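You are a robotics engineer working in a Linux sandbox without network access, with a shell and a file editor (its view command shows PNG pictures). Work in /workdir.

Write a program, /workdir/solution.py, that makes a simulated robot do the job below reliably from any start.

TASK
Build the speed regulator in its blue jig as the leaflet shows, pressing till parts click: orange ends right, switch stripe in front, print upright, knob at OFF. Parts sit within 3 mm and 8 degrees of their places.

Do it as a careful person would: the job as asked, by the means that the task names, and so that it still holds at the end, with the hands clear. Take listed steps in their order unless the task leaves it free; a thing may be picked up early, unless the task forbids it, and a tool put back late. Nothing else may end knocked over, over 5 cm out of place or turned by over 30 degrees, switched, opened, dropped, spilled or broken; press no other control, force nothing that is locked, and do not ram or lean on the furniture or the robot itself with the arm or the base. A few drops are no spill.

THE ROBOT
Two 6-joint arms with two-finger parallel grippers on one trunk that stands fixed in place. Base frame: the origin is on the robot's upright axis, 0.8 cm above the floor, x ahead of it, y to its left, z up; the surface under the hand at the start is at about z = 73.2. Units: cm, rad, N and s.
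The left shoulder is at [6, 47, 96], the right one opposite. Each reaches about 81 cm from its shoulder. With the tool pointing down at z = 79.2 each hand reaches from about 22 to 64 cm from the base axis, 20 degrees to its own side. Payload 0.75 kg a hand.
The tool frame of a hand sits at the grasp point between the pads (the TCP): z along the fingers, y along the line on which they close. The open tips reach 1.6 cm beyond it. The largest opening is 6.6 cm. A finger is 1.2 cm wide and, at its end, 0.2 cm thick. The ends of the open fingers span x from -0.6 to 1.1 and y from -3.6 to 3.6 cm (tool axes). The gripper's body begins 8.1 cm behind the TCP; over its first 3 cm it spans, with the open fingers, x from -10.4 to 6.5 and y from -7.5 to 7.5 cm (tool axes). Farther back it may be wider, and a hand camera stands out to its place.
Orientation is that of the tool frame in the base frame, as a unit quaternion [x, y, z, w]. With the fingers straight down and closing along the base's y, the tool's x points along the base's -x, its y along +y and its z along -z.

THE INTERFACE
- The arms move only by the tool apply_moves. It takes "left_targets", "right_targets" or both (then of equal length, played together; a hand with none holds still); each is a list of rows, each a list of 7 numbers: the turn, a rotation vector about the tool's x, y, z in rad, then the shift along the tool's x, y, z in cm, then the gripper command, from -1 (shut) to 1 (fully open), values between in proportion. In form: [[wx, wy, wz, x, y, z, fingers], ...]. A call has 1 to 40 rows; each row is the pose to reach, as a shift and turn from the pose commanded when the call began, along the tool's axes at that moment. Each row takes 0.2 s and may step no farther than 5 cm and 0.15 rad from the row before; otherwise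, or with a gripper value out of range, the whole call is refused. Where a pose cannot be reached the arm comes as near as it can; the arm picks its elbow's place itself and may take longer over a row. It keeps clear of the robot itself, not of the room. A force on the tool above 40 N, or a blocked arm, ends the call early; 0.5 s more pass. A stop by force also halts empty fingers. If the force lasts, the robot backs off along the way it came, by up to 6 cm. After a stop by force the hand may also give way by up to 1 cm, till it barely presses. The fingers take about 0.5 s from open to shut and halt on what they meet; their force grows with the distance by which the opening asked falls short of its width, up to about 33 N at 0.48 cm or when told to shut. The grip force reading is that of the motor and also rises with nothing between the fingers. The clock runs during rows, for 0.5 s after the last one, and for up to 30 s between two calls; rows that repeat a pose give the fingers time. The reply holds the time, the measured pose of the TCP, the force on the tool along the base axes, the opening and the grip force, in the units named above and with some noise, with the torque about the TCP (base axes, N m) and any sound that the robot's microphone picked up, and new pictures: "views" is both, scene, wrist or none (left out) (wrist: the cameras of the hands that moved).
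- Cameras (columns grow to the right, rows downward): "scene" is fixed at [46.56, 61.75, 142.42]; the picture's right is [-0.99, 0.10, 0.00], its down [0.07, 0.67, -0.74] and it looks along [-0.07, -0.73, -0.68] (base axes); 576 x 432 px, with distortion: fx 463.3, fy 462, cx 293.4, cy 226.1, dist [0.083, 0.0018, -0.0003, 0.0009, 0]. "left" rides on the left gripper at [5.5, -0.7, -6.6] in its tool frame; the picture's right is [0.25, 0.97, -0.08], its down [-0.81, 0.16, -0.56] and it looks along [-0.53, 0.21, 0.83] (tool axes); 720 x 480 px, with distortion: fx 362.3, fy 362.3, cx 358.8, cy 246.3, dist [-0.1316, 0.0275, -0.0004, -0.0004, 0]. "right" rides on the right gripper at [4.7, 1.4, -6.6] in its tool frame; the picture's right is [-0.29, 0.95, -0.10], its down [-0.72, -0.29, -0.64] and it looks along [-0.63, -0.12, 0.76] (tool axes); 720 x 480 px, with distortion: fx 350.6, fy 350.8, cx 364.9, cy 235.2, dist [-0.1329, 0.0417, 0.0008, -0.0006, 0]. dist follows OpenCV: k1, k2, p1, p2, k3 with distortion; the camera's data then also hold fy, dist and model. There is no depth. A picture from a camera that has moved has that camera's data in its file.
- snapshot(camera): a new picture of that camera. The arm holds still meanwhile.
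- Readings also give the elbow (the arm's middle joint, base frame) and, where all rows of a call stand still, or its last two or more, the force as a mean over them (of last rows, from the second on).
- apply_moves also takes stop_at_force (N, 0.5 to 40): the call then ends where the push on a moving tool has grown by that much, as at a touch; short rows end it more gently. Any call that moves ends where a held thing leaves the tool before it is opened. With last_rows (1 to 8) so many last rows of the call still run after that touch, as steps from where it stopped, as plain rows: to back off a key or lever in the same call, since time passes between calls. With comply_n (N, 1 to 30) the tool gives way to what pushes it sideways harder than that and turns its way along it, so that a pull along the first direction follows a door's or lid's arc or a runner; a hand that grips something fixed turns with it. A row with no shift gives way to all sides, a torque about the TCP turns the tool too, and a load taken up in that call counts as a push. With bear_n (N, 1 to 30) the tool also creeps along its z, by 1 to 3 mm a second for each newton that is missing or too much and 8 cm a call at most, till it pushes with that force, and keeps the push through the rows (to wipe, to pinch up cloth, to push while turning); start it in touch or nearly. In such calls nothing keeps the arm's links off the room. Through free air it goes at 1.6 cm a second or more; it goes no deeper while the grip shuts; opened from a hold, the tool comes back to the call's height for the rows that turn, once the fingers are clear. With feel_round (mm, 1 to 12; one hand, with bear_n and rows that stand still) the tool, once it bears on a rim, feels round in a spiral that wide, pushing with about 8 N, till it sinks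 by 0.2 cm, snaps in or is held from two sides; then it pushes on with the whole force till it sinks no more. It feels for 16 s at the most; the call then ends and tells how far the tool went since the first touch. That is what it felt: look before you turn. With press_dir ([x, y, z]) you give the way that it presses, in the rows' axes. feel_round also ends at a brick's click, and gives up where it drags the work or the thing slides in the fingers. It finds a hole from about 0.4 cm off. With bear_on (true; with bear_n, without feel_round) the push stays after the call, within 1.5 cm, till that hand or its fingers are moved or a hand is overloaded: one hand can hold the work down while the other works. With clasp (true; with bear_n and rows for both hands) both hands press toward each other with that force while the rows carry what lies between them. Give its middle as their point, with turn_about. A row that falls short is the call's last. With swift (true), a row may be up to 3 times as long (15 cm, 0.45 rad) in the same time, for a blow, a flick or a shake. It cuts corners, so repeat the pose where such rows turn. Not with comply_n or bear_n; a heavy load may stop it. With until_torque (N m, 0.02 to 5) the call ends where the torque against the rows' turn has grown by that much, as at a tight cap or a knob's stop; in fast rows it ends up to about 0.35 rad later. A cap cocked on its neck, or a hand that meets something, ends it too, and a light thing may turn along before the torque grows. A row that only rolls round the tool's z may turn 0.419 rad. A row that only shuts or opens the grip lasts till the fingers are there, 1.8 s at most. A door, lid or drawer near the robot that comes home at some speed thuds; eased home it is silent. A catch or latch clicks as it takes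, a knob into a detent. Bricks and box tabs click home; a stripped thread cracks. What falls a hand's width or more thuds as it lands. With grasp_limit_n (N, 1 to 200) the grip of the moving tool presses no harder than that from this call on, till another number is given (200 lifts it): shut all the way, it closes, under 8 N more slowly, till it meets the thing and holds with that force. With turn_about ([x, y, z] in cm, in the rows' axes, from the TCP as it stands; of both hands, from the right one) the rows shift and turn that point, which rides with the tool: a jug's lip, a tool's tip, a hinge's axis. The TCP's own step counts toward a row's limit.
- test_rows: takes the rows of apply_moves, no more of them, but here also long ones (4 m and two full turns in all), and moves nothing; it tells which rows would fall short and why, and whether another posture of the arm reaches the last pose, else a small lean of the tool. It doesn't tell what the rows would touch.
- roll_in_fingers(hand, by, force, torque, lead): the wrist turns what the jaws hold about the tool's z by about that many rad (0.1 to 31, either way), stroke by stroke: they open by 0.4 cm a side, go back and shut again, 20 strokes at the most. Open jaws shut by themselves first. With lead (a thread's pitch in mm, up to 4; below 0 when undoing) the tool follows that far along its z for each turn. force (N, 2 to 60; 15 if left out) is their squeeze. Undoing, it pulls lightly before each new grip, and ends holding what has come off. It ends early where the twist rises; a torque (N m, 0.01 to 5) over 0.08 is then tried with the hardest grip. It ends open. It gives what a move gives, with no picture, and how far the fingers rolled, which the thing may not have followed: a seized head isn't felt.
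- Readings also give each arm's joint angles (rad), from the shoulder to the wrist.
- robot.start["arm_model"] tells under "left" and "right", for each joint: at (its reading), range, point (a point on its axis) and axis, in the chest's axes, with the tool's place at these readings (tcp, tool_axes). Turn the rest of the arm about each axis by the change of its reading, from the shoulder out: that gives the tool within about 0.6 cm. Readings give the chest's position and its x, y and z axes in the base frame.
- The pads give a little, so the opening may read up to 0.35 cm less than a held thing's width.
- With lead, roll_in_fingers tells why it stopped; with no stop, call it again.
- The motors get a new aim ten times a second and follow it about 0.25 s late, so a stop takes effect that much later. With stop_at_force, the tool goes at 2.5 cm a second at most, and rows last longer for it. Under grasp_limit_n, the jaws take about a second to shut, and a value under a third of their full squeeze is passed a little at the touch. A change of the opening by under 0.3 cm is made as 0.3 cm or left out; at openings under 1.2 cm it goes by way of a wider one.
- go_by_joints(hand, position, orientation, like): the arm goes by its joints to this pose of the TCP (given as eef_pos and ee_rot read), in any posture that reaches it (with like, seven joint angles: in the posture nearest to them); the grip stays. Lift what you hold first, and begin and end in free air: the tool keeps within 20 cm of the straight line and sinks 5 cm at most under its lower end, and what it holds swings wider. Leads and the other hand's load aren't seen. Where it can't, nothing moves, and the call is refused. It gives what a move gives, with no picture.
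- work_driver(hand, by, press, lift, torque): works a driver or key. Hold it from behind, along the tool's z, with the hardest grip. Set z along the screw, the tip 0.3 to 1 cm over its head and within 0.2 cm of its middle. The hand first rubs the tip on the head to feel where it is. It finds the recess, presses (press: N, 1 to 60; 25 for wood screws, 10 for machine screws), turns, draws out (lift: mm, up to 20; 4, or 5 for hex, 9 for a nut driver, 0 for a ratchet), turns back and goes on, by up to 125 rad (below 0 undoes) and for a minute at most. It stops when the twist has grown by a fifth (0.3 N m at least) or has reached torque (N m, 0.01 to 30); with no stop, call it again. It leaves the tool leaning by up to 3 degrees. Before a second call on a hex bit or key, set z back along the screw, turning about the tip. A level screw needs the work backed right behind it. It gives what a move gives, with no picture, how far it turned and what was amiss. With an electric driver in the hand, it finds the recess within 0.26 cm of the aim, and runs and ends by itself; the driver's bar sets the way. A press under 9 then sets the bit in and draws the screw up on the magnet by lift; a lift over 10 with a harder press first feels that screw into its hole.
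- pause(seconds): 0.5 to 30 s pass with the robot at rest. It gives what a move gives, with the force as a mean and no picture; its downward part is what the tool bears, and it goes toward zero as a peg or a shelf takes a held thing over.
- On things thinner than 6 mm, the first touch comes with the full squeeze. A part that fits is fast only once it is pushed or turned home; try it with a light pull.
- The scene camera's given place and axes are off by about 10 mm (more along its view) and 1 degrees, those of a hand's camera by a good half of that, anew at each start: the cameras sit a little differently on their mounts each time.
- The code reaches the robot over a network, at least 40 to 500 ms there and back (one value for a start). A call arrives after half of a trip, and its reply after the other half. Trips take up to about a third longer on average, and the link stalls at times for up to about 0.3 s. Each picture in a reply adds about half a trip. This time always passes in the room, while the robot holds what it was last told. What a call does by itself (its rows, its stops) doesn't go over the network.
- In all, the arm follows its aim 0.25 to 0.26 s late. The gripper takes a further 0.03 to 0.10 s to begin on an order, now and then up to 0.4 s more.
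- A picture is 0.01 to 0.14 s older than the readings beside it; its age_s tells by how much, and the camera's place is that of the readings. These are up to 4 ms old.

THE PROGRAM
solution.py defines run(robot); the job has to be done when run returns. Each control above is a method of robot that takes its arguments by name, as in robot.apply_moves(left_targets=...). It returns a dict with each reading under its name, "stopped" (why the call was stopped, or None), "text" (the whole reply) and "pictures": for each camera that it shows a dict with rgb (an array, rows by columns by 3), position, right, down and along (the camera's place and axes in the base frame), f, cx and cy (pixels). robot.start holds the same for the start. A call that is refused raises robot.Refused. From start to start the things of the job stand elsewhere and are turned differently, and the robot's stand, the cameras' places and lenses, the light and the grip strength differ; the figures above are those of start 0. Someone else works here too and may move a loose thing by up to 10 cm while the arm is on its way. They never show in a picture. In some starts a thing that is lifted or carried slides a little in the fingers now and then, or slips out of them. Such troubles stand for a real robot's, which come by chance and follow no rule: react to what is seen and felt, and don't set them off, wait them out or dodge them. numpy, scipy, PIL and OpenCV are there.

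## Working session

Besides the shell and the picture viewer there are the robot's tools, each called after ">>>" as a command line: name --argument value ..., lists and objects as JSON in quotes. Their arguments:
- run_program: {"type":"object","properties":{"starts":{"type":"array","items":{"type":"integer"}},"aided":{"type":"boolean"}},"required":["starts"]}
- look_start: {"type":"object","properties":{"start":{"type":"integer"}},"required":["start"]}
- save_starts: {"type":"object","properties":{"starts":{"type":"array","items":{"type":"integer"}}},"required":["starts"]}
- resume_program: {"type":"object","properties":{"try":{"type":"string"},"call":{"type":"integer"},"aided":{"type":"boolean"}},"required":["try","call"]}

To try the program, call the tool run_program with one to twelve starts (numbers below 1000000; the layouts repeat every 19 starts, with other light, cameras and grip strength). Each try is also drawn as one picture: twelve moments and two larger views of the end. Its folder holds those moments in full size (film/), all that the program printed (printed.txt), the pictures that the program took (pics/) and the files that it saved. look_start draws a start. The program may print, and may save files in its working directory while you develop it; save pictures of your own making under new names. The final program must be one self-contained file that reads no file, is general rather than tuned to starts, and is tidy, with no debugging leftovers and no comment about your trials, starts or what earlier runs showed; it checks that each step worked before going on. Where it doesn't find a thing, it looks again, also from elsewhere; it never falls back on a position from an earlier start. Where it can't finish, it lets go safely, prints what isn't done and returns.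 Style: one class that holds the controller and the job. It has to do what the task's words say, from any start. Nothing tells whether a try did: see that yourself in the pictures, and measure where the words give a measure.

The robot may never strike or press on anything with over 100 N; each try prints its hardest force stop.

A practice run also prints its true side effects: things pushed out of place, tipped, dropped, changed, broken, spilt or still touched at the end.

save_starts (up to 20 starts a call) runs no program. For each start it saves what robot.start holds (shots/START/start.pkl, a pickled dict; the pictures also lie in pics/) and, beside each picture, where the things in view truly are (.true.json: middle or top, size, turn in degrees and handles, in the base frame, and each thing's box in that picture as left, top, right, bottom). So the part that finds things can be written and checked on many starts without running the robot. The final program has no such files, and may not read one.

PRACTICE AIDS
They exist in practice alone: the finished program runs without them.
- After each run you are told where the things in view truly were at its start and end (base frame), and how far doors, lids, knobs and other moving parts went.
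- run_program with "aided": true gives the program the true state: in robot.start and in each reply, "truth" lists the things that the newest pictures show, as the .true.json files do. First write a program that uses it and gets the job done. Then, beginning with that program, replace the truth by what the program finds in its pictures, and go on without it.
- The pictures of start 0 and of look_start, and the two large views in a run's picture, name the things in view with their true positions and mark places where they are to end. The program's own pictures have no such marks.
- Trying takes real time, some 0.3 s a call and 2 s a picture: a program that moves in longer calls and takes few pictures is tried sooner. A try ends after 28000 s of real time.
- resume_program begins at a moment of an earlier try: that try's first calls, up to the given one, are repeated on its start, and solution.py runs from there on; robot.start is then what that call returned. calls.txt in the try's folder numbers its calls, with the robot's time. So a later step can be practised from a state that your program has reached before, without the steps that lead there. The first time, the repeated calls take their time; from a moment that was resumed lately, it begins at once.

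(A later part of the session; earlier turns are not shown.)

```bash
cd /workdir && cat src/d_vision.py src/f_find.py
```

```text
# ---------------------------------------------------------------- fitting shapes to pictures

# Log colour as brightness and two hue axes; shading is less certain than hue, so it counts less.
TONE_AXES = np.array([[0.33, 0.34, 0.33], [0.9, -0.9, 0.0], [0.5, 0.5, -1.0]], np.float32)


def tone(rgb):
    return np.log(np.asarray(rgb, np.float32) + 25) @ TONE_AXES.T


def as_view(picture):
    rgb = np.asarray(picture["rgb"])[..., :3].astype(np.float32)
    given = np.eye(4)
    given[:3, :3] = Rotation.from_matrix(
        np.array([picture["right"], picture["down"], picture["along"]]).T).as_matrix()
    given[:3, 3] = picture["position"]
    view = Record(rgb=rgb, given=given, blurred={}, size=np.array(rgb.shape[1::-1]),
                  f=np.array([picture["f"], picture.get("fy", picture["f"])]),
                  centre=np.array([picture["cx"], picture["cy"]]),
                  dist=np.array(picture.get("dist", np.zeros(5)), float))
    view.ground = table_tone(view)
    return view


def blurred(view, sigma):
    if sigma not in view.blurred:
        view.blurred[sigma] = cv2.GaussianBlur(view.rgb, (0, 0), sigma)
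    return view.blurred[sigma]


def pixels(view, rays):
    """Pixels of rays (x / z, y / z in the camera's frame)."""
    k1, k2, p1, p2, k3 = view.dist
    x, y = rays[..., 0], rays[..., 1]
    r = np.minimum(x * x + y * y, 3.0)
    return np.stack([x * k + 2 * p1 * x * y + p2 * (r + 2 * x * x),
                     y * k + p1 * (r + 2 * y * y) + 2 * p2 * x * y], -1) * view.f + view.centre


def rays_at(view, uv):
    uv = np.asarray(uv, float)
    rays = (uv - view.centre) / view.f
    for _ in range(12):
        rays = rays + (uv - pixels(view, rays)) / view.f
    return rays


def rays_to(points):
    return points[..., :2] / np.maximum(points[..., 2:], 0.05)


def in_picture(view, rays, margin=3):
    uv = pixels(view, rays)
    return ((uv > margin) & (uv < view.size - 1 - margin)).all(-1)


def colours_at(view, rays, sigma=0.5):
    uv = pixels(view, rays).astype(np.float32)
    flat = uv.reshape(len(uv), -1, 2)
    return cv2.remap(blurred(view, sigma), flat, None, cv2.INTER_LINEAR,
                     borderMode=cv2.BORDER_REPLICATE).reshape(*uv.shape[:-1], 3)


def smooth_terms(rays):
    x, y = rays[..., 0], rays[..., 1]
    return np.stack([1 + 0 * x, x, y, x * x, x * y, y * y], -1).astype(np.float32)


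def table_tone(view):
    """The bare table's tone, which varies smoothly over a picture, as factors of smooth_terms."""
    rays = rays_at(view, np.stack(np.meshgrid(*(np.arange(6, n, 12) for n in view.size)), -1))
    tones, terms = tone(colours_at(view, rays, 2.0)).reshape(-1, 3), smooth_terms(rays).reshape(-1, 6)
    factors = np.zeros((6, 3), np.float32)
    factors[0] = tone(TABLE)
    factors[0] = np.median([factors[0], *tones[(np.abs(tones - factors[0]) < (0.45, 0.16, 0.25)).all(1)]], axis=0)
    tones, level, factors = tones - factors[0], factors, 0 * factors
    for reach in (0.25, 0.18, 0.12, 0.1):
        bare = norm((tones - terms @ factors) * (1, 2, 2)) < reach
        factors = np.linalg.solve(terms[bare].T @ terms[bare] + 3 * np.eye(6), terms[bare].T @ tones[bare])
    return np.float32(level + factors)


def cast(rays, bodies):
    """The first body and face that each ray meets; bodies are (shape, pose in the camera)."""
    depth = np.full(len(rays), np.inf)
    owner, face = np.full(len(rays), -1), np.zeros(len(rays), int)
    x, y = rays.T
    lines = np.stack([x, y, np.ones(len(rays))])
    for b, (form, T) in enumerate(bodies):
        normals = form.planes[:, :3] @ T[:3, :3].T
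        offsets = form.planes[:, 3] + normals @ T[:3, 3]
        seen = rays_to(carry(T, form.corners))
        low = np.minimum.reduceat(seen, form.corner_at[:-1])
        high = np.maximum.reduceat(seen, form.corner_at[:-1])
        near = (x >= low[:, :1]) & (x <= high[:, :1]) & (y >= low[:, 1:]) & (y <= high[:, 1:])
        for k in np.flatnonzero(near.any(1)):
            i = np.flatnonzero(near[k])
            own = slice(form.face_at[k], form.face_at[k + 1])
            slope = normals[own] @ lines[:, i] + 1e-15
            t = offsets[own, None] / slope
            entries = np.where(slope < 0, t, -np.inf)
            enter = entries.max(0)
            hit = (enter < np.where(slope > 0, t, np.inf).min(0)) & (enter > 0) & (enter < depth[i])
            i = i[hit]
            depth[i], owner[i], face[i] = enter[hit], b, own.start + entries[:, hit].argmax(0)
    return owner, face


def shades(owner, face, bodies, up, ground):
    """Expected colour of what rays meet: faces look the darker the less they face upward."""
    colour = np.tile(np.array(ground, float), (len(owner), 1))
    for b, (form, T) in enumerate(bodies):
        f = face[owner == b]
        aside = 1 - np.maximum(form.planes[f, :3] @ (T[:3, :3].T @ up), -0.2)
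        colour[owner == b] = form.colours[f] * (1 - aside[:, None] * (0.42, 0.39, 0.43))
    return colour


def outline(view, form, T, others=(), spacing=3.0, most=900):
    """Points on the visible edges of a shape, with the colour step expected across each."""
    f = view.f[0]
    eye = inv(T)[:3, 3]
    normals = form.planes[:, :3]
    facing = normals @ eye > form.planes[:, 3]
    a, b, left, right = form.edges.T
    creased = form.creases & ((normals[left] * normals[right]).sum(1) < 0.88)
    rim = facing[left] != facing[right]
    ahead = carry(T, form.corners)
    seen = rays_to(ahead)
    length = norm(seen[a] - seen[b]) * f * (rim | (creased & facing[left]))
    length *= np.minimum(ahead[a, 2], ahead[b, 2]) > 0.5
    total = np.cumsum(length)
    spacing = max(spacing, total[-1] / (2 * most))
    marks = np.arange(spacing / 2, total[-1], spacing)
    e = np.searchsorted(total, marks)
    back = (total[e] - marks) / length[e]
    za, zb = ahead[a[e], 2], ahead[b[e], 2]
    back = back * zb / (back * zb + (1 - back) * za)
    span = form.corners[b[e]] - form.corners[a[e]]
    points = form.corners[b[e]] - back[:, None] * span
    sheer = unit(np.cross(points - eye, span))
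    across = unit((sheer @ T[:3, :3].T)[:, :2])
    rays = rays_to(carry(T, points))
    bodies = [(form, T), *others]
    probes = np.array([-0.3, 0.3, -1.3, 1.3, -4.0, 4.0]) / f
    owner, face = cast((rays + probes[:, None, None] * across).reshape(-1, 2), bodies)
    tones = tone(shades(owner, face, bodies, view.up, TABLE)).reshape(6, -1, 3)
    owner, face = owner.reshape(6, -1), face.reshape(6, -1)
    step = (tones[1] + 2 * tones[3] - tones[0] - 2 * tones[2]) / 3
    own = (owner[:2] == 0) & ((face[:2] == left[e]) | (face[:2] == right[e]))
    wide = (face[0] == face[4]) & (face[1] == face[5])
    vague = own.all(0) & wide & (norm(step) < 0.15)
    grazed = ((owner[4] > 0) & (owner[4] != owner[0])) | ((owner[5] > 0) & (owner[5] != owner[1]))
    keep = own.any(0) & ~grazed & (vague | (norm(step) >= 0.15)) & in_picture(view, rays)
    step[vague] = (0.2, 0, 0)
    corner = normals[left[e]] + normals[right[e]]
    out = np.where(rim[e, None], sheer * np.sign((sheer * corner).sum(1))[:, None], unit(corner))
    points = points + form.rounding[e, None] * (out - corner)
    return Record(points=points[keep], across=across[keep], step=step[keep], vague=vague[keep],
                  edge=e[keep], back=back[keep], bend=(out - corner)[keep], spacing=spacing,
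                  wide=(owner[4] != owner[5])[keep] | wide[keep])


def likeness(seen, step, vague):
    """How well colour steps that are seen agree with the expected ones, from 0 to 1."""
    size = norm(step)[:, None]
    along = np.einsum("nkc,nc->nk", seen, step) / size
    along = np.where(vague[:, None], np.abs(along), np.maximum(along, 0))
    return (along / (norm(seen) + 0.02)) ** 3 * np.minimum(along / (0.4 * size), 1)


def edge_offsets(view, line, rays, reach):
    """For each outline point: how far (px) the best matching edge lies across it, and how good it is."""
    pitch = 0.5 if reach <= 4 else 1.0 if reach <= 10 else 2.0
    half = int(reach / pitch) + 3
    t = np.arange(-half, half + 1) * pitch
    along = line.across[:, ::-1] * (1, -1)
    grid = (t[:, None, None] * line.across[:, None, None]
            + np.array([-1.2, 0, 1.2])[:, None] * along[:, None, None])
    rgb = colours_at(view, rays[:, None, None] + grid / view.f[0], pitch).mean(2)
    tones = tone(rgb)
    wide = np.pad(tones, ((0, 0), (1, 1), (0, 0)), "edge")
    quality = likeness(wide[:, 6:] - wide[:, :-6], line.step, line.vague)[:, 1:-1]
    slope = norm(rgb[:, 4:] - rgb[:, :-4])
    before, here, after = slope[:, :-2], slope[:, 1:-1], slope[:, 2:]
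    quality = quality * ((here >= before) & (here > after))
    t = t[3:-3]
    best = (quality * np.sqrt(here) * np.exp(-(t / reach) ** 2)).argmax(1)
    i = np.arange(len(rays)), best
    nudge = 0.5 * (after[i] - before[i]) / np.maximum(2 * here[i] - before[i] - after[i], 1e-6)
    return t[best] + np.clip(nudge, -0.5, 0.5) * pitch, quality[i]


def edge_errors(view, line, T, targets):
    """Distances (px) of outline points from their edges, and their change with a motion of the shape."""
    ahead = carry(T, line.points)
    rays = rays_to(ahead)
    pull = np.column_stack([line.across, -(line.across * rays).sum(1)]) * view.f[0] / ahead[:, 2:]
    pull = pull @ T[:3, :3]
    return ((rays - targets) * line.across).sum(1) * view.f[0], np.hstack([np.cross(line.points, pull), pull])


def refine(view, form, T, prior, others=(), reaches=(8, 5, 3, 2, 2), anchor=None):
    """Fits a shape's pose in the camera to the picture's edges, starting from T.

    prior is the information matrix of the belief that the pose is anchor (T if left out).
    The result holds the pose, the picture's own information and the share of edges found."""
    anchor = T if anchor is None else anchor
    fit = Record(T=T, info=np.zeros((6, 6)), push=np.zeros(6), score=0.0, length=0.0)
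    line = drawn = None
    for reach in reaches:
        if line is None or np.abs(rays_to(carry(T, line.points)) - drawn).max() * view.f[0] > 1.5:
            line = outline(view, form, T, others, most=900 if reach <= 4 else 400)
            drawn = rays_to(carry(T, line.points))
        if len(line.points) < 8:
            return Record(T=T, info=np.zeros((6, 6)), push=np.zeros(6), score=0.0, length=0.0)
        rays = rays_to(carry(T, line.points))
        offsets, quality = edge_offsets(view, line, rays, reach)
        targets = rays + offsets[:, None] * line.across / view.f[0]
        trust = quality / (0.25 + 0.06 * np.bincount(line.edge)[line.edge]) * np.where(line.vague, 0.15, 1)
        for width in np.maximum(reach * np.array([0.8, 0.5, 0.3, 0.25]), 0.9):
            errors, J = edge_errors(view, line, T, targets)
            weights = trust / (1 + (errors / width) ** 2) ** 2 / width ** 2
            fit.info, fit.push = J.T @ (weights[:, None] * J), J.T @ (weights * errors)
            change = -np.linalg.solve(fit.info + prior, fit.push + prior @ to_six(inv(anchor) @ T))
            T = T @ to_pose(change)
            fit.push = fit.push + fit.info @ change
        found = np.minimum(quality * 1.5, 1) * np.exp(-(errors / 1.5) ** 2)
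        fit.T, fit.length, fit.line, fit.targets, fit.weights = T, len(found) * line.spacing, line, targets, weights
        fit.score = float(np.average(found, weights=np.minimum(norm(line.step), 0.6)))
    return fit


def evidence(fit, radius):
    """What a fit tells, given the pictures' own faults: errors root @ motion + bias of unit spread.

    Depth comes from the apparent size alone, so it is the least sure, and the more so for small things."""
    ray = np.append(np.zeros(3), inv(fit.T)[:3, 3]) * (0.002 + 0.025 / radius)
    floor = np.linalg.inv(certainty(0.02 / radius, 0.012)) + np.outer(ray, ray)
    blunt = np.linalg.inv(np.eye(6) + fit.info @ floor / 2) / 2
    values, vectors = np.linalg.eigh(blunt @ fit.info)
    values = np.sqrt(np.maximum(values, 1e-6))
    return values[:, None] * vectors.T, vectors.T @ blunt @ fit.push / values


def shifts(view, form, T, reach, others=(), count=2):
    """The best few placements of a shape within reach (px) of T in the picture, as (score, pose)."""
    line = outline(view, form, T, others, most=160)
    if len(line.points) < 8:
        return []
    extent = np.ptp(rays_to(carry(T, line.points)), axis=0).max() * view.f[0]
    pitch = 1.0 if extent < 40 and reach < 15 else 2.0 if extent < 130 and reach < 50 else 4.0
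    ticks = np.arange(-int(reach / pitch), int(reach / pitch) + 1) * pitch / view.f[0]
    moves = np.stack(np.meshgrid(ticks, ticks), -1).reshape(-1, 2)
    rays = rays_to(carry(T, line.points))[:, None] + moves
    side = line.across[:, None] * (0.5 + pitch) / view.f[0]
    seen = tone(colours_at(view, rays + side, pitch / 2)) - tone(colours_at(view, rays - side, pitch / 2))
    scores = np.average(likeness(seen, line.step, line.vague), axis=0,
                        weights=np.minimum(norm(line.step), 0.6) * (0.3 + line.wide))
    table = scores.reshape(len(ticks), -1)
    peaks = np.flatnonzero(table == cv2.dilate(table, np.ones((5, 5))))
    depth = carry(T, line.points)[:, 2].mean()
    return [(scores[k], slide(*moves[k] * depth) @ T) for k in peaks[np.argsort(-scores[peaks])[:count]]]


# ---------------------------------------------------------------- finding things in a picture
# Here a view also holds camera (its pose in the base frame) and blinds (the bodies that only hide others).

BENCH = np.stack(np.meshgrid(np.arange(22, 80, 0.3), np.arange(-56, 56, 0.3), [0.0]), -1)[:, :, 0]


def backdrop(view, rays, blur, known):
    """For a grid of rays: the tone against the table's, its square beyond what known things explain,
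    and whether the blinds leave them free."""
    seen = tone(colours_at(view, rays, blur)) - smooth_terms(np.clip(rays, -1.5, 1.5)) @ view.ground
    bodies = [*view.blinds, *known]
    inside = in_picture(view, rays) & (norm(rays) < 1.7)
    owner, face = cast(rays[inside], bodies)
    rest, free = seen.copy(), inside.copy()
    rest[inside] -= tone(shades(owner, face, bodies, view.up, TABLE)) - tone(TABLE)
    free[inside] = (owner < 0) | (owner >= len(view.blinds))
    return seen, np.square(rest).sum(-1), cv2.erode(np.float32(free), np.ones((3, 3)))


def stencil(view, form, T, rays, others=()):
    """How a shape should look along a grid of rays: its tones, where it is, and a rim round that."""
    bodies = [(form, T), *others]
    owner, face = cast(rays.reshape(-1, 2), bodies)
    own = np.float32(owner == 0).reshape(rays.shape[:2])
    tones = (tone(shades(owner, face, bodies, view.up, TABLE)) - tone(TABLE)).reshape(*own.shape, 3)
    return tones * own[..., None], own, cv2.dilate(own, np.ones((7, 7))) - own


def blur_for(pixels_apart):
    return 0.5 if pixels_apart < 1.6 else 1.0 if pixels_apart < 3.2 else 2.0


def spots(view, thing, level, known, count):
    """The likeliest places of a thing on the bench: its colours there and not round about."""
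    points = BENCH + (0, 0, level + 1)
    seen, rest, free = backdrop(view, rays_to(carry(inv(view.camera), points)), 1.0, known)
    free *= unit(view.camera[:3, 3] - points)[..., 2] > 0.5
    colours = np.unique(thing.form.colours, axis=0) if thing.name in ("board", "switch") else thing.form.colours[:1]
    off = np.min([np.square(seen - tone(0.85 * c) + tone(TABLE)).sum(-1) for c in colours], 0)
    alike, clutter = np.maximum((rest - off) / (rest + off + 0.01), 0), np.clip(rest / 0.05 - 0.5, 0, 1)

    def total(values, size):
        return cv2.boxFilter(values * free, -1, (int(size / 0.6) * 2 + 1,) * 2, normalize=False)

    width, inner = np.sqrt(thing.size[0] * thing.size[1]), 2 * thing.radius + 1.5
    score = (total(alike, width) / (int(width / 0.6) * 2 + 1) ** 2
             - 0.7 * (total(clutter, inner + 4) - total(clutter, inner) + 10)
             / (total(1, inner + 4) - total(1, inner) + 10))
    peaks = np.flatnonzero((score == cv2.dilate(score, np.ones((int(width / 0.3) * 2 + 5,) * 2))) & (score > 0.05))
    return points.reshape(-1, 3)[peaks[np.argsort(-score.ravel()[peaks])[:count]]]


def resting(form, face, heading, place):
    """The pose of a shape that lies on that face, turned to heading, with its middle over place."""
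    T = spin(z=heading) @ face
    corners = carry(T, form.corners)
    middle = carry(T, form.solids[0].corners.mean(0))
    return slide(*(place - (middle[0], middle[1], corners[:, 2].min()))) @ T


def placements(view, thing, spot, poses, known):
    """Slides each of the poses (base frame) about over the spot; the best of each as (score, pose)."""
    pitch = max(thing.radius, 0.8 * thing.height) / 15
    ticks = np.arange(-31, 32) * pitch
    points = spot + np.stack(np.meshgrid(ticks, ticks, [0.0]), -1)[:, :, 0]
    eye = inv(view.camera)
    rays = rays_to(carry(eye, points))
    seen, rest, free = backdrop(view, rays, blur_for(pitch * view.f[0] / norm(carry(eye, spot))), known)
    layers = np.dstack([seen * free[..., None], (rest - np.square(seen).sum(-1)) * free])
    found = []
    for W in poses:
        tones, own, rim = stencil(view, thing.form, eye @ W, rays[8:-8, 8:-8])
        gain = (cv2.matchTemplate(layers, np.dstack([2 * tones, own]), cv2.TM_CCORR)
                - cv2.matchTemplate(free, np.square(tones).sum(-1), cv2.TM_CCORR))
        score = gain / (cv2.matchTemplate(rest * free, own + rim, cv2.TM_CCORR) + 0.1 * np.square(tones).sum() + 1e-3)
        i, j = np.unravel_index(score.argmax(), score.shape)
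        found.append((score[i, j], slide((j - 8) * pitch, (i - 8) * pitch) @ W))
    return found


def rays_over(view, form, T, count):
    """A grid of rays that covers a shape, and the blur that suits it."""
    seen = rays_to(carry(T, form.corners))
    low, high = np.clip(seen.min(0), -1.4, 1.3), np.clip(seen.max(0), -1.3, 1.4)
    pitch = np.sqrt(np.prod(high - low)) / count
    ticks = [np.arange(a - 3 * pitch, b + 3 * pitch, pitch) for a, b in zip(low, high)]
    return np.stack(np.meshgrid(*ticks), -1), blur_for(pitch * view.f[0])


def agreement(view, form, T, known):
    """The share of what is unexplained in and round a shape's outline that the shape explains,
    and the share of the shape that is in sight."""
    rays, blur = rays_over(view, form, T, 30)
    seen, rest, free = backdrop(view, rays, blur, known)
    whole = stencil(view, form, T, rays)[1].sum()
    tones, own, rim = stencil(view, form, T, rays, known)
    gain = ((rest - np.square(seen - tones).sum(-1)) * own * free).sum()
    return gain / ((rest * (own + rim) * free).sum() + 1e-3), (own * free).sum() / max(whole, 1)


def best_turn(view, form, T, turns, known=()):
    """Of turns that leave the outline the same, the one whose markings match, and by how much it wins."""
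    rays, blur = rays_over(view, form, T, 60)
    seen, _, free = backdrop(view, rays, blur, ())
    drawn = [stencil(view, form, T @ turn, rays, known) for turn in turns]
    inside = (cv2.erode(np.min([own for _, own, _ in drawn], 0), np.ones((3, 3))) * free) > 0
    if inside.sum() < 50:
        return turns[0], 0.0
    looks = np.array([cv2.GaussianBlur(tones, (0, 0), 0.7)[inside] for tones, _, _ in drawn])
    errors = seen[inside] - looks
    errors = np.square(errors - np.median(errors, axis=(0, 1))).sum((1, 2))
    best = errors.argmin()
    apart = np.square(looks - looks[best]).sum((1, 2))
    rivals = apart >= 0.6 * apart.max()
    return turns[best], ((errors - errors[best]) / (apart + 0.5))[rivals].min()


def print_on_top(view, part, T, others):
    """Whether the top of a part at T bears print: from 1 (plainly) over 0 (can't tell) to -1 (plainly not)."""
    ticks = np.linspace(-0.33, 0.33, 17)
    points = carry(T, np.stack(np.meshgrid(ticks, ticks, [1.0]), -1).reshape(-1, 3) * part.size)
    rays, middle = rays_to(points), points.mean(0)
    shown = in_picture(view, rays) & (cast(rays, [(part.form, T), *others])[0] == 0)
    if not shown.all() or norm(middle) > 19 or T[:3, 2] @ unit(middle) > -0.3:
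        return 0.0
    green = np.log(colours_at(view, rays, 0.7)[:, 1] + 25).reshape(17, 17)
    contrast = np.abs(green - cv2.GaussianBlur(green, (7, 7), 2))[3:-3, 3:-3].mean()
    return np.clip(2 * np.log(contrast / 0.023 + 0.01), -1, 1)


def unmoved(view, earlier, form, T):
    """Whether the print and edges within a shape at T show where they did in an earlier picture."""
    rays = rays_over(view, form, T, 80)[0]
    rays = rays[cv2.erode(stencil(view, form, T, rays, view.blinds)[1], np.ones((5, 5))) > 0]
    around = np.array([(1, 0), (0, 1), (-1, 0), (0, -1)])

    def slopes(picture, move):
        brightness = tone(colours_at(picture, rays[:, None] + (move + around) / view.f, 0.7))[..., 0]
        return unit(np.clip(brightness[:, :2] - brightness[:, 2:], -0.3, 0.3).ravel())

    moves = np.array(list(itertools.product(np.arange(-4.2, 4.3, 0.7), repeat=2)))
    alike = np.array([slopes(view, move) for move in moves]) @ slopes(earlier, 0)
    DRIFT[:] = *moves[alike.argmax()], alike.max()
    return alike.max() > 0.3 and norm(moves[alike.argmax()]) < 1.7


DRIFT = [0, 0, 0]


def perches(view, thing, spot, known):
    """Where a thing seen at a spot 1 cm over the table may rest: the spot as far over that, and whether askew."""
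    ray = view.camera[:3, 3] - spot
    steps = spot + np.arange(7, -0.1, -0.2)[:, None] * ray / ray[2]
    met = steps[distances(steps, [(form, view.camera @ T) for form, T in known], -np.inf) < 0.25]
    racked = [(spot + RACK_HEIGHT * ray / ray[2], False)] if thing.racked else []
    return [(spot, False), *racked, *((point + ray / ray[2], True) for point in met[:1])]


def search(view, thing, level, known, faces):
    """Fits of a thing, lying on one of the faces, at its likeliest places in a picture."""
    eye, others, fits = inv(view.camera), [*view.blinds, *known], []
    slant, step = (0.4, np.pi / 8) if thing.small else (0.2, np.pi / 12)
    tilts = [spin(x * slant, y * slant) for x, y in ((0, 0), (1, 0), (-1, 0), (0, 1), (0, -1))]
    for spot in spots(view, thing, level, known, 3):
        found = []
        for (perch, askew), (face, span) in itertools.product(perches(view, thing, spot, known), faces):
            poses = [resting(thing.form, tilt @ face, heading, perch - UP)
                     for heading in np.arange(0, span - 0.01, step) for tilt in (tilts if askew else tilts[:1])]
            placed = sorted(placements(view, thing, perch, poses, known), key=lambda f: -f[0])
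            found += [(score, W, askew) for score, W in placed[:2 + askew]]
        for score, W, askew in found:
            if score > max(0.15, 0.75 * max(f[0] for f in found)):
                near = thing.radius * view.f[0] > 20 * norm(carry(eye, spot))
                fit = refine(view, thing.form, eye @ W, level_certainty(W, slant if askew else 0.05, 0.4, 2, 0.7),
                             others, (5, 3, 2, 2) if not near else (8, 5, 3, 2) if thing.small else (14, 8, 8, 5, 3, 2))
                fit.agreement, fit.shown = agreement(view, thing.form, fit.T, known)
                fit.view, fit.W = view, view.camera @ fit.T
                fit.merit = fit.score * max(fit.agreement, 0) * min(2 * fit.shown, 1) * (0.9 if askew else 1)
                fits.append(fit)
    return fits


def level_certainty(W, tilt, heading, place, height):
    """Information matrix, in its own frame, of a pose W that is known thus along the base's axes."""
    A = np.kron(np.eye(2), W[:3, :3])
    return A.T @ certainty(np.array([tilt, tilt, heading]), np.array([place, place, height])) @ A


def find_fingers(view, opening, mount):
    """The fingers' pose in their hand's camera, which sits near mount."""
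    form, told = fingers(opening), inv(mount)
    starts = sorted((s for z in np.arange(-1.5, 1.6, 0.3) for s in shifts(view, form, slide(z=z) @ told, 60, count=1)),
                    key=lambda s: -s[0])
    return max((refine(view, form, T, certainty(0.006, 0.4), reaches=(14, 8, 5, 3, 2), anchor=told)
                for _, T in starts[:2]), key=lambda fit: fit.score)


def paper_map(view):
    """The picture at a quarter of its size: 1 where it shows paper, -1 where it shows the bare table."""
    rays = rays_at(view, np.stack(np.meshgrid(*(np.arange(0, n, 4) for n in view.size)), -1))
    seen = tone(colours_at(view, rays, 2.0)) - smooth_terms(rays) @ view.ground
    paper = (seen[..., 0] > -0.25) & (np.abs(seen[..., 1] - 0.27) < 0.17) & (np.abs(seen[..., 2] - 0.1) < 0.22)
    return np.float32(paper) - (norm(seen * (1, 2, 2)) < 0.17)


def leaflet_scores(view, places, level):
    """How well a picture bears out the leaflet at each (x, y, heading): paper on it, table next to it."""
    on = [(x, 0.5 * z, z) for x in np.linspace(-20.3, 20.3, 15) for z in (0.5, 2, 5, 10)]
    off = [(x, y, 0) for x in np.linspace(-20, 20, 15) for y in (-0.6, -2)]
    off += [(x, 0.5 * z, z) for x in (-24, -21.8, 21.8, 24) for z in (0.5, 2, 5)]
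    x, y, z = np.array(on + off).T
    cos, sin = np.cos(places[:, 2:]), np.sin(places[:, 2:])
    points = np.stack([places[:, :1] + cos * x - sin * y, places[:, 1:2] + sin * x + cos * y, level + z + 0 * cos], -1)
    uv = np.float32(pixels(view, rays_to(carry(inv(view.camera), points))) / 4)
    return cv2.remap(view.paper, uv, None, cv2.INTER_LINEAR) @ np.repeat([1, -0.7], [len(on), len(off)])


def find_leaflet(views, level, near, reach):
    """The leaflet's x, y and heading within reach of near, and its score."""
    ticks = np.array(list(itertools.product(np.linspace(-1, 1, 17), repeat=3)))
    for share in (1, 0.15):
        places = near + ticks * reach * share
        scores = sum(leaflet_scores(view, places, level) for view in views) - norm(ticks)
        near = places[scores.argmax()]
    return near, scores.max()
```

```bash
cd /workdir && cat src/g_plan.py src/q_plan.py; cat dev/dbg.py dev/drops.py dev/sm.sh
```

```text
# ---------------------------------------------------------------- holds and clearances

def hand_points(opening, camera):
    """Points on the hand in the tool frame, and the room that each needs."""
    points = []
    for side, z in itertools.product(SIDES, (1.6, 1.25, 0.9, 0.5, 0, -0.6, -1.3, -2.1, -3)):
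        a, b, c, d = np.array(finger_section(side, opening, z))
        points += [*np.linspace(a, d, 4), *np.linspace(b, c, 4)]
    bulk = [(x, side * (opening / 2 + y), -3.5) for x in (-1.8, 0, 1.8) for side in SIDES for y in (2.5, 4)]
    bulk += itertools.product(np.linspace(-10.4, 6.5, 8), np.linspace(-7.5, 7.5, 7), [-8.1])
    bulk += itertools.product((-11, 0, 7), (-7.5, 0, 7.5), [-14])
    bulk += [camera + step for step in itertools.product((-1, 1.5), (-1.5, 1.5), (-2, 0.5))]
    return np.array(points + bulk), np.repeat([0.0, 0.7], [len(points), len(bulk)])


def distances(points, obstacles, level):
    """How far points are from the table and from obstacles (shape, pose), up to 3 cm."""
    gap = np.minimum(points[..., 2] - level, 3.0)
    for form, W in obstacles:
        local = carry(inv(W), points)
        near = ((local > form.corners.min(0) - 3) & (local < form.corners.max(0) + 3)).all(-1)
        beyond = np.float32(local[near]) @ np.float32(form.planes[:, :3].T) - np.float32(form.planes[:, 3])
        gap[near] = np.minimum(gap[near], np.maximum.reduceat(beyond, form.face_at[:-1], axis=1).min(1))
    return gap


def carry_all(poses, points):
    return np.swapaxes(poses[..., :3, :3] @ points.T + poses[..., :3, 3:], -1, -2)


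def clear_of_stand(poses):
    """Whether, at these tool poses, the gripper's body keeps off the foot of the robot's stand."""
    body = carry_all(poses, np.array([(-10.4, 0, -8), (5, 0, -7.5)]))
    return ((body[..., 0] > 22.7) | (body[..., 2] > 85)).all(-1) & (poses[..., 0, 3] > 26.5)


def holds(part, W):
    """The ways to take a part that lies at W: the tool's pose in the part's frame before and after gripping."""
    found = []
    for hold, side in itertools.product(part.grips, SIDES):
        across, middle = side * W[:3, :3] @ hold.axis, carry(W, hold.middle)
        if abs(across[2]) > 0.35:
            continue
        down = unit(across * across[2] - UP)
        depth = hold.middle[2] - hold.floor if upright(W) else middle[2] - lowest(part, W) - 0.15
        tilted = slide(*middle) @ pose(np.cross(across, down) * hold.tilt) @ slide(*-middle)
        for lean in np.radians(np.arange(-52, 53, 4)):
            along = pose(across * lean)[:3, :3] @ down
            tip = middle + 0.4 * (along - np.cos(lean) * down) + down * min(0.5, depth - 0.5 * abs(np.sin(lean)))
            T = np.eye(4)
            T[:3, :3] = np.column_stack([np.cross(across, along), across, along])
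            T[:3, 3] = tip - T[:3, :3] @ TIP
            found.append(Record(before=inv(W) @ tilted @ T, T=inv(W) @ T, width=hold.width, cost=hold.cost))
    return found


def levelled(W, limit=0.06):
    """W with one of its axes set upright, if that takes a turn of less than limit."""
    axis = W[:3, np.abs(W[2, :3]).argmax()]
    turn = np.cross(axis * np.sign(axis[2]), UP)
    angle = np.arcsin(norm(turn))
    return slide(*W[:3, 3]) @ pose(unit(turn) * angle * (angle < limit)) @ slide(*-W[:3, 3]) @ W


def upright(W):
    return W[2, 2] > 0.8


def as_laid(part, W):
    """The part as it lies at W, set down at the origin with its x, or if toppled its foot, toward +x."""
    heading = yaw_of(W) if upright(W) else np.arctan2(-W[1, 2], -W[0, 2])
    return resting(part.form, W, -heading, np.zeros(3))


def lowest(part, W):
    return carry(W, part.form.corners)[:, 2].min()


    # ------------------------------------------------------------ choosing hand, hold and way

    def strain(self, arm, poses, beyond=0.0):
        """How awkward tool poses are for an arm; infinite where it can't take them and rise from them."""
        q, risen = self.joints_for(arm, poses), self.joints_for(arm, slide(z=7) @ poses)
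        room = np.minimum(joint_room(arm.geo, q + beyond), joint_room(arm.geo, risen))
        lean = np.arccos(np.clip(-poses[..., 2, 2], -1, 1))
        sight = poses[..., 2, :3] @ unit(TIP - arm.mount[:3, 3])
        cost = ((lean / 0.45) ** 2 + 0.4 / np.minimum(sight, -0.2) ** 2 + 0.01 / (np.abs(room) + 0.01)
                + 0.1 * np.abs(q[..., 5]) + 0.2 * q[..., 3] ** 2)
        for T in arm.setbacks:
            cost = cost + 2 * np.exp(-np.square((poses - T) * (1.5, 1.5, 1.5, 0.4)).sum((-2, -1)))
        return np.where((room > 0) & clear_of_stand(poses), cost, np.inf)

    def effort(self, arm, part, W, options, gaps, beyond=0.0, taking=False):
        """The strain of each hold on a part at W, raised where the fingers, parted by gaps, are cramped."""
        poses = W @ np.array([hold.before if taking else hold.T for hold in options])
        widths = np.array([hold.width for hold in options])
        cost = self.strain(arm, poses, beyond) + [hold.cost for hold in options]
        for width in set(widths[cost < np.inf]):
            some = (widths == width) & (cost < np.inf)
            room = np.min([self.clearance(arm, poses[some], min(width + gap, OPEN), part) for gap in gaps], 0)
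            cost[some] += np.where(room > 0.02, 0.1 / np.clip(room, 0.02, 0.5), np.inf)
        return cost

    def seats(self, part):
        """A part's poses, when fitted, in the frame of the thing that it goes on."""
        return [part.seat, part.seat @ spin(z=np.pi)] if part.either_way else [part.seat]

    def nearest_seat(self, part):
        lies = inv(self.where(self.things[part.base])) @ self.where(part)
        return max(self.seats(part), key=lambda seat: seat[:3, 0] @ lies[:3, 0])

    def off_seat(self, part):
        """How far a part is from its seat: turn and shift."""
        return to_six(inv(self.where(self.things[part.base]) @ self.nearest_seat(part)) @ self.where(part))

    def pushes(self, part):
        """The best way for each arm to press on a part with its fingertips, the better one first."""
        options, found, W = [], [], self.where(self.things[part.base]) @ part.seat @ slide(z=0.15)
        for heading, lean in itertools.product(np.arange(24) * np.pi / 12, np.radians(np.arange(-40, 41, 5))):
            T = spin(z=heading) @ spin(y=np.pi + lean)
            point = TIP - (np.clip(5 * T[2, 0], -0.45, 0.45), 0, 0)
            options.append(Record(T=slide(z=part.push) @ T @ slide(*-point), point=point, width=part.straddle, cost=0))
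        for arm in self.arms:
            cost = self.effort(arm, part, W, options, [0], 1.8 * PRESS_REACH)
            if cost.min() < np.inf:
                found.append(Record(cost=cost.min(), arm=arm, hold=options[cost.argmin()]))
        return sorted(found, key=lambda push: push.cost)

    def free_places(self, part):
        """Poses on the bare table where a part can be put down and taken again, and how cramped each is."""
        places = np.array(list(itertools.product(np.arange(27 + part.radius, 56, 2.5), np.arange(-30, 31, 2.5),
                                                 [self.level()])))
        around = np.array([(r * np.cos(a), r * np.sin(a), 0.3) for a in np.arange(0, 6.2, 0.4)
                           for r in (part.radius / 2, part.radius + 1)])
        room = distances(places[:, None] + around, self.obstacles(part), -np.inf).min(1)
        headings = np.arange(12) * np.pi / 6
        stops = [slide(*place) @ spin(z=heading) for place in places[room > 1] for heading in headings]
        return np.array(stops), np.repeat(0.5 / room[room > 1], len(headings))

    def spare_place(self, arm, W):
        """A handy place to put the held part down as it lies at W, near there but not there."""
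        part = arm.held
        stops, cramp = self.free_places(part)
        stops = stops @ as_laid(part, W)
        away = norm(stops[:, :2, 3] - W[:2, 3])
        cost = self.strain(arm, stops @ inv(part.in_hand)) + cramp + away / 20 + 5 * (away < 5)
        best = stops[np.argsort(cost)[:40]]
        room = self.clearance(arm, best @ inv(part.in_hand), min(part.width + TAKING_GAP, OPEN), part)
        return best[np.argmax(np.minimum(room, 0.05))]

    def fitting(self, arm, part, seat, options):
        """The effort of pressing a part into a seat with each of these holds."""
        return self.effort(arm, part, self.where(self.things[part.base]) @ seat, options, (0, LEAVING_GAP), PRESS_REACH)

    def onward(self, part, stops):
        """The effort still to come for a part that stands at each of the stops, and for one lying on its side there."""
        options, standing, lying = holds(part, np.eye(4)), np.full(len(stops), 30.0), np.full(len(stops), 70.0)
        slanted = stops @ slide(z=0.5) @ spin(y=np.pi - RIGHTING / 2) @ slide(*-TIP)
        for arm in self.arms:
            for seat in self.seats(part):
                cost = self.fitting(arm, part, seat, options)
                for k in np.argsort(cost)[:6]:
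                    standing = np.minimum(standing, cost[k] + 0.6 * self.strain(arm, stops @ options[k].T))
            if not upright(self.where(part)):
                cramped = self.clearance(arm, slanted, part.size[1] + TAKING_GAP, part) < 0.05
                lying = np.minimum(lying, 40 + self.strain(arm, slanted) + 20 * cramped)
        return standing, lying

    def plan(self, part):
        """The best next move of a loose part: straight to its seat, or to a stop on the table for a new hold.

        A toppled part is set on its foot, nearly upright so that it tips the rest of the way, or else
        laid where a hand can do that."""
        W = levelled(self.where(part))
        options, plans = holds(part, W), []
        stops, cramp = self.free_places(part)
        standing, lying = self.onward(part, stops)
        for arm in self.arms:
            taking = 0.6 * self.effort(arm, part, W, options, [TAKING_GAP], taking=True)
            for seat in self.seats(part) if upright(W) else ():
                cost = taking + self.fitting(arm, part, seat, options)
                plans.append(Record(cost=cost.min(), arm=arm, hold=options[cost.argmin()], seat=seat, stop=None))
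            handy = np.argsort(taking)[:np.isfinite(taking).sum()]
            for k, turn in itertools.product(*((handy[:60], [0]) if upright(W) else (handy, (0, -RIGHTING, RIGHTING)))):
                face = as_laid(part, levelled(W, 1) @ pose(options[k].T[:3, 1] * turn))
                cost = (taking[k] + 0.6 * self.strain(arm, stops @ face @ options[k].T) + cramp + 1.5
                        + (standing if upright(face) else lying * (1 - min(round(face[2, 2]), 0))))
                plans += [Record(cost=cost[i], arm=arm, hold=options[k], seat=None, stop=stops[i] @ face)
                          for i in np.argsort(cost)[:30:6]]
        for plan in sorted(plans, key=lambda plan: plan.cost):
            if plan.cost < np.inf and (plan.stop is None
                                       or self.effort(plan.arm, part, plan.stop, [plan.hold], [TAKING_GAP]) < np.inf):
                return plan
        raise RuntimeError(f"no hand can get at the {part.name}")

# ---- dev: tracing
import sys as _sys
def _f(v,n=2): return '['+' '.join(('%.*f'%(n,x)).replace('0.','.') if abs(x)<1 and n else '%.*f'%(n,x) for x in np.ravel(v))+']'
def _six(T): s=to_six(T) if np.ndim(T)==2 else T; return _f(np.degrees(s[:3]),1)+_f(s[3:])
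MERITS=[]; _search=search
def search(*a):
    r=_search(*a); MERITS.extend(f.merit for f in r); return r
class Traced(RegulatorBuilder):
    out=None; cur=None; rng=None; dropped=(); hook=None; keeping=True; ramp=None
    def say(s,*a):
        if s.out is None: s.out=open('trace.txt','w')
        print(s.robot.n,*a,file=s.out,flush=True)
    def rel(s,arm):
        p=arm.held or s.cur
        if p and s.things[p.base].frame:
            if arm.held: o=s.off_seat(p); return _six(o) if norm(o[3:5])<3 else 'z %.2f'%(s.where(p)[2,3]-s.level())
            t=carry(inv(s.where(s.things[p.base])@p.seat)@s.tool(arm),TIP)
            if norm(t[:2])<6: return 'tip'+_f(t)
        return 'tipz %.2f'%(carry(s.tool(arm),TIP)[2]-s.level())
    def send(s,arm,aims,opening=None):
        p=arm.held; who=_sys._getframe(1).f_code.co_name
        if DROPS and p and who=='follow' and p.name not in s.dropped and len(s.dropped)<DROPS[1]:
            if s.rng is None: s.rng=np.random.default_rng(int(1e4*abs(np.sum(s.robot.start['pictures']['left']['position']))))
            hit=np.flatnonzero(s.rng.random(len(aims))<DROPS[0].get(p.name[:2],0))
            if len(hit):
                s.dropped=s.dropped+(p.name,); r=min(hit[0],34); aims=list(aims[:r+3]); aims+=aims[-1:]*(r+6-len(aims))
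                R=s.robot; call=R.__getattr__('apply_moves')
                def loose(**kw):
                    for row in list(kw.values())[0][r:r+3]: row[6]=min(2*(p.width+.8)/OPEN-1,1)
                    return call(**kw)
                R.apply_moves=loose; super().send(arm,aims,opening); del R.apply_moves
                s.say('   !! TESTDROP row',r,s.rel(arm),'w',arm.width); return False
        t0=carry(s.tool(arm),TIP); ok=super().send(arm,aims,opening); rep=s.robot.last
        extra={k:v for k,v in rep.items() if not k.startswith(('left','right','chest','time_s','stopped','text','truth','pictures','stops so far'))}
        if extra or rep['stopped']: s.say('   !!',rep['stopped'],extra,'w',arm.width)
        who=_sys._getframe(1).f_code.co_name
        if who=='press': s.ramp.append('%.0f/%.2f'%(norm(arm.force),carry(s.tool(arm),TIP)[2]-s.z0))
        elif who not in('follow','relax'): s.say('   ',who,s.rel(arm),_f(carry(s.tool(arm),TIP)-t0) if who=='nudge' else '','F',_f(arm.force,0),'w',arm.width)
        return ok
    def press(s,arm,*a):
        s.ramp=[]; s.z0=carry(s.tool(arm),TIP)[2]; r=super().press(arm,*a); s.say('  press',s.clicked,' '.join(s.ramp).replace('0.','.'),s.rel(arm),_f(arm.force,0)); return r
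    def track(s,view,thing):
        thing.fit=None; T0=s.seen_from(view.shot,thing.frame)[0]; r=super().track(view,thing); f=thing.fit
        if f and s.cur: s.say('  track' if thing is s.cur or not r or norm(to_six(inv(T0)@f.T)[3:5])>.12 else '  .track',thing.name[:6],r,'%.2f %.2f %.2f'%(f.score,f.agreement,f.shown),_six(inv(T0)@f.T))
        if s.hook: s.hook(view,thing,T0,r)
        return r
    def track_load(s,view):
        arm=view.shot.arm; p=arm.held; H=p.in_hand; p.fit=None; DRIFT[2]=0; r=super().track_load(view); T0=inv(arm.mount)@H
        s.say('  load' if r else '  SLID',*(('%.2f'%p.fit.score,_six(inv(T0)@p.fit.T),'->',_six(inv(H)@p.in_hand)) if p.fit else ()),_f(DRIFT,1) if DRIFT[2] else '')
        if not p.fit: p.fit=Record(T=T0,score=1)
        if s.hook: s.hook(view,p,T0,r)
        return r
    def read_markings(s,view,thing,T):
        fr=thing.frame; r=super().read_markings(view,thing,T)
        if s.cur and (not r or fr is not thing.frame): s.say('  marks',r,_f([x[1] for x in thing.prints[-len(thing.rolls):]],1),'turned' if fr is not thing.frame else '')
        return r
    def find(s,thing,views,*a,**k):
        del MERITS[:]; r=super().find(thing,views,*a,**k); s.merit=max(MERITS,default=0); s.say(' find' if s.cur or not r else ' .find',thing.name[:6],r,'%.2f'%s.merit,s.lies(thing) if r else ''); return r
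    def lies(s,t):
        W=s.where(t); return 'at'+_f(carry(W,(0,0,t.height/2))-s.level()*UP)+' up'+_f(W[2,:3])+' z'+_f(W[:2,2])+' yaw %.0f'%np.degrees(yaw_of(W))
    def examine(s,part):
        s.keep(); s.cur=part; super().examine(part); s.say(' EXAMINED',s.lies(part) if part.frame else 'lost',s.true(part))
    def hunt(s,part):
        s.keep(); s.cur=part; super().hunt(part)
    def true(s,t):
        for n,v in s.robot.truth.items():
            if t.name in n: return 'TRUE'+_f(np.array(v['centre'])-(0,0,s.level()),1)+' yaw %s tilt %s'%(v.get('yaw'),v.get('tilt'))
        return ''
    def survey(s):
        super().survey(); s.say('survey level %.2f'%s.level(),'jig',_six(s.where(s.jig)),'leaflet',_f(s.leaflet))
    def keep(s):
        for t in s.things.values(): t.gripped=None
        if s.keeping: _pk.dump({k:v for k,v in vars(s).items() if k not in('robot','out')},open('state_%d.pkl'%s.robot.n,'wb'))
    def plan(s,part,*a):
        s.keep(); s.cur=part; p=super().plan(part,*a); W=s.where(part); a=p.hold.T
        s.say('PLAN',part.name,s.lies(part),p.arm.name,'cost %.1f w %.1f lean %.0f'%(p.cost,p.hold.width,np.degrees(np.arcsin((W@a)[2,0]))),'seat' if p.stop is None else 'stop '+_f(p.stop[:2,3],0)+' up'+_f(p.stop[2,:3])); return p
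    def press_home(s,part):
        s.keep(); s.cur=part; p=s.pushes(part)[0]; s.say('PUSH',part.name,p.arm.name,'lean %.0f'%np.degrees(np.arcsin(p.hold.T[2,0]))); return super().press_home(part)
    def holding(s,arm):
        p=arm.held; r=super().holding(arm)
        if p and not r: s.say('  DROPPED',p.name)
        return r
    def check(s,arm,part):
        r=super().check(arm,part); s.say(' CHECK',part.name,r,part.clicked,_six(s.off_seat(part)) if part.state!='lost' else 'lost'); return r
    def descend(s,arm,goal,point,*a,**k):
        n=s.robot.n; r=super().descend(arm,goal,point,*a,**k); s.say('  descend x%d'%(s.robot.n-n),'' if r else 'BLOCKED',_f(carry(s.tool(arm),point)-carry(goal,point))); return r
RESUME=None
DROPS=None
def run(robot):
    t=_tm.time(); R=Recorder(robot)
    if RESUME:
        b=Traced.__new__(Traced); vars(b).update(_pk.load(open(RESUME[0]+'/state_%d.pkl'%RESUME[1],'rb'))); b.robot=R; R.n=RESUME[1]; R.start=_pk.load(open(RESUME[0]+'/log.pkl','rb'))[2]
        R.start['pictures']={h:dict(c,rgb=cv2.imdecode(c['rgb'],1)) for h,c in R.start['pictures'].items()}
        for k in PARTS: vars(b.things[k.name]).update(vars(k))
    else: b=Traced(R)
    try: b.build()
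    finally: print('real %.0f cpu %.0f clicks %d'%(_tm.time()-t,_tm.process_time(),sum(t.clicked for t in b.things.values())))
DROPS=(dict(ye=.008,re=.008,bl=.008,sw=.008,kn=.01,co=.005,bo=.003,ba=.003),4)
#!/bin/bash
# sm.sh RUNPREFIX: one-line-per-event summary of troubles
for d in /workdir/runs/$1_*; do echo "== $(basename $d) $(tail -1 $d/printed.txt | cut -c1-90)"; awk '/PLAN/{p=$3} /SLID|DROP|BLOCK|PUSH| find|stopped|pop|thud|lost/{ if($2=="SLID"&&last==p"SLID") next; last=p $2; print p": "substr($0,1,125)} /PLAN/{last=""}' $d/trace.txt | head -${2:-12}; done
```

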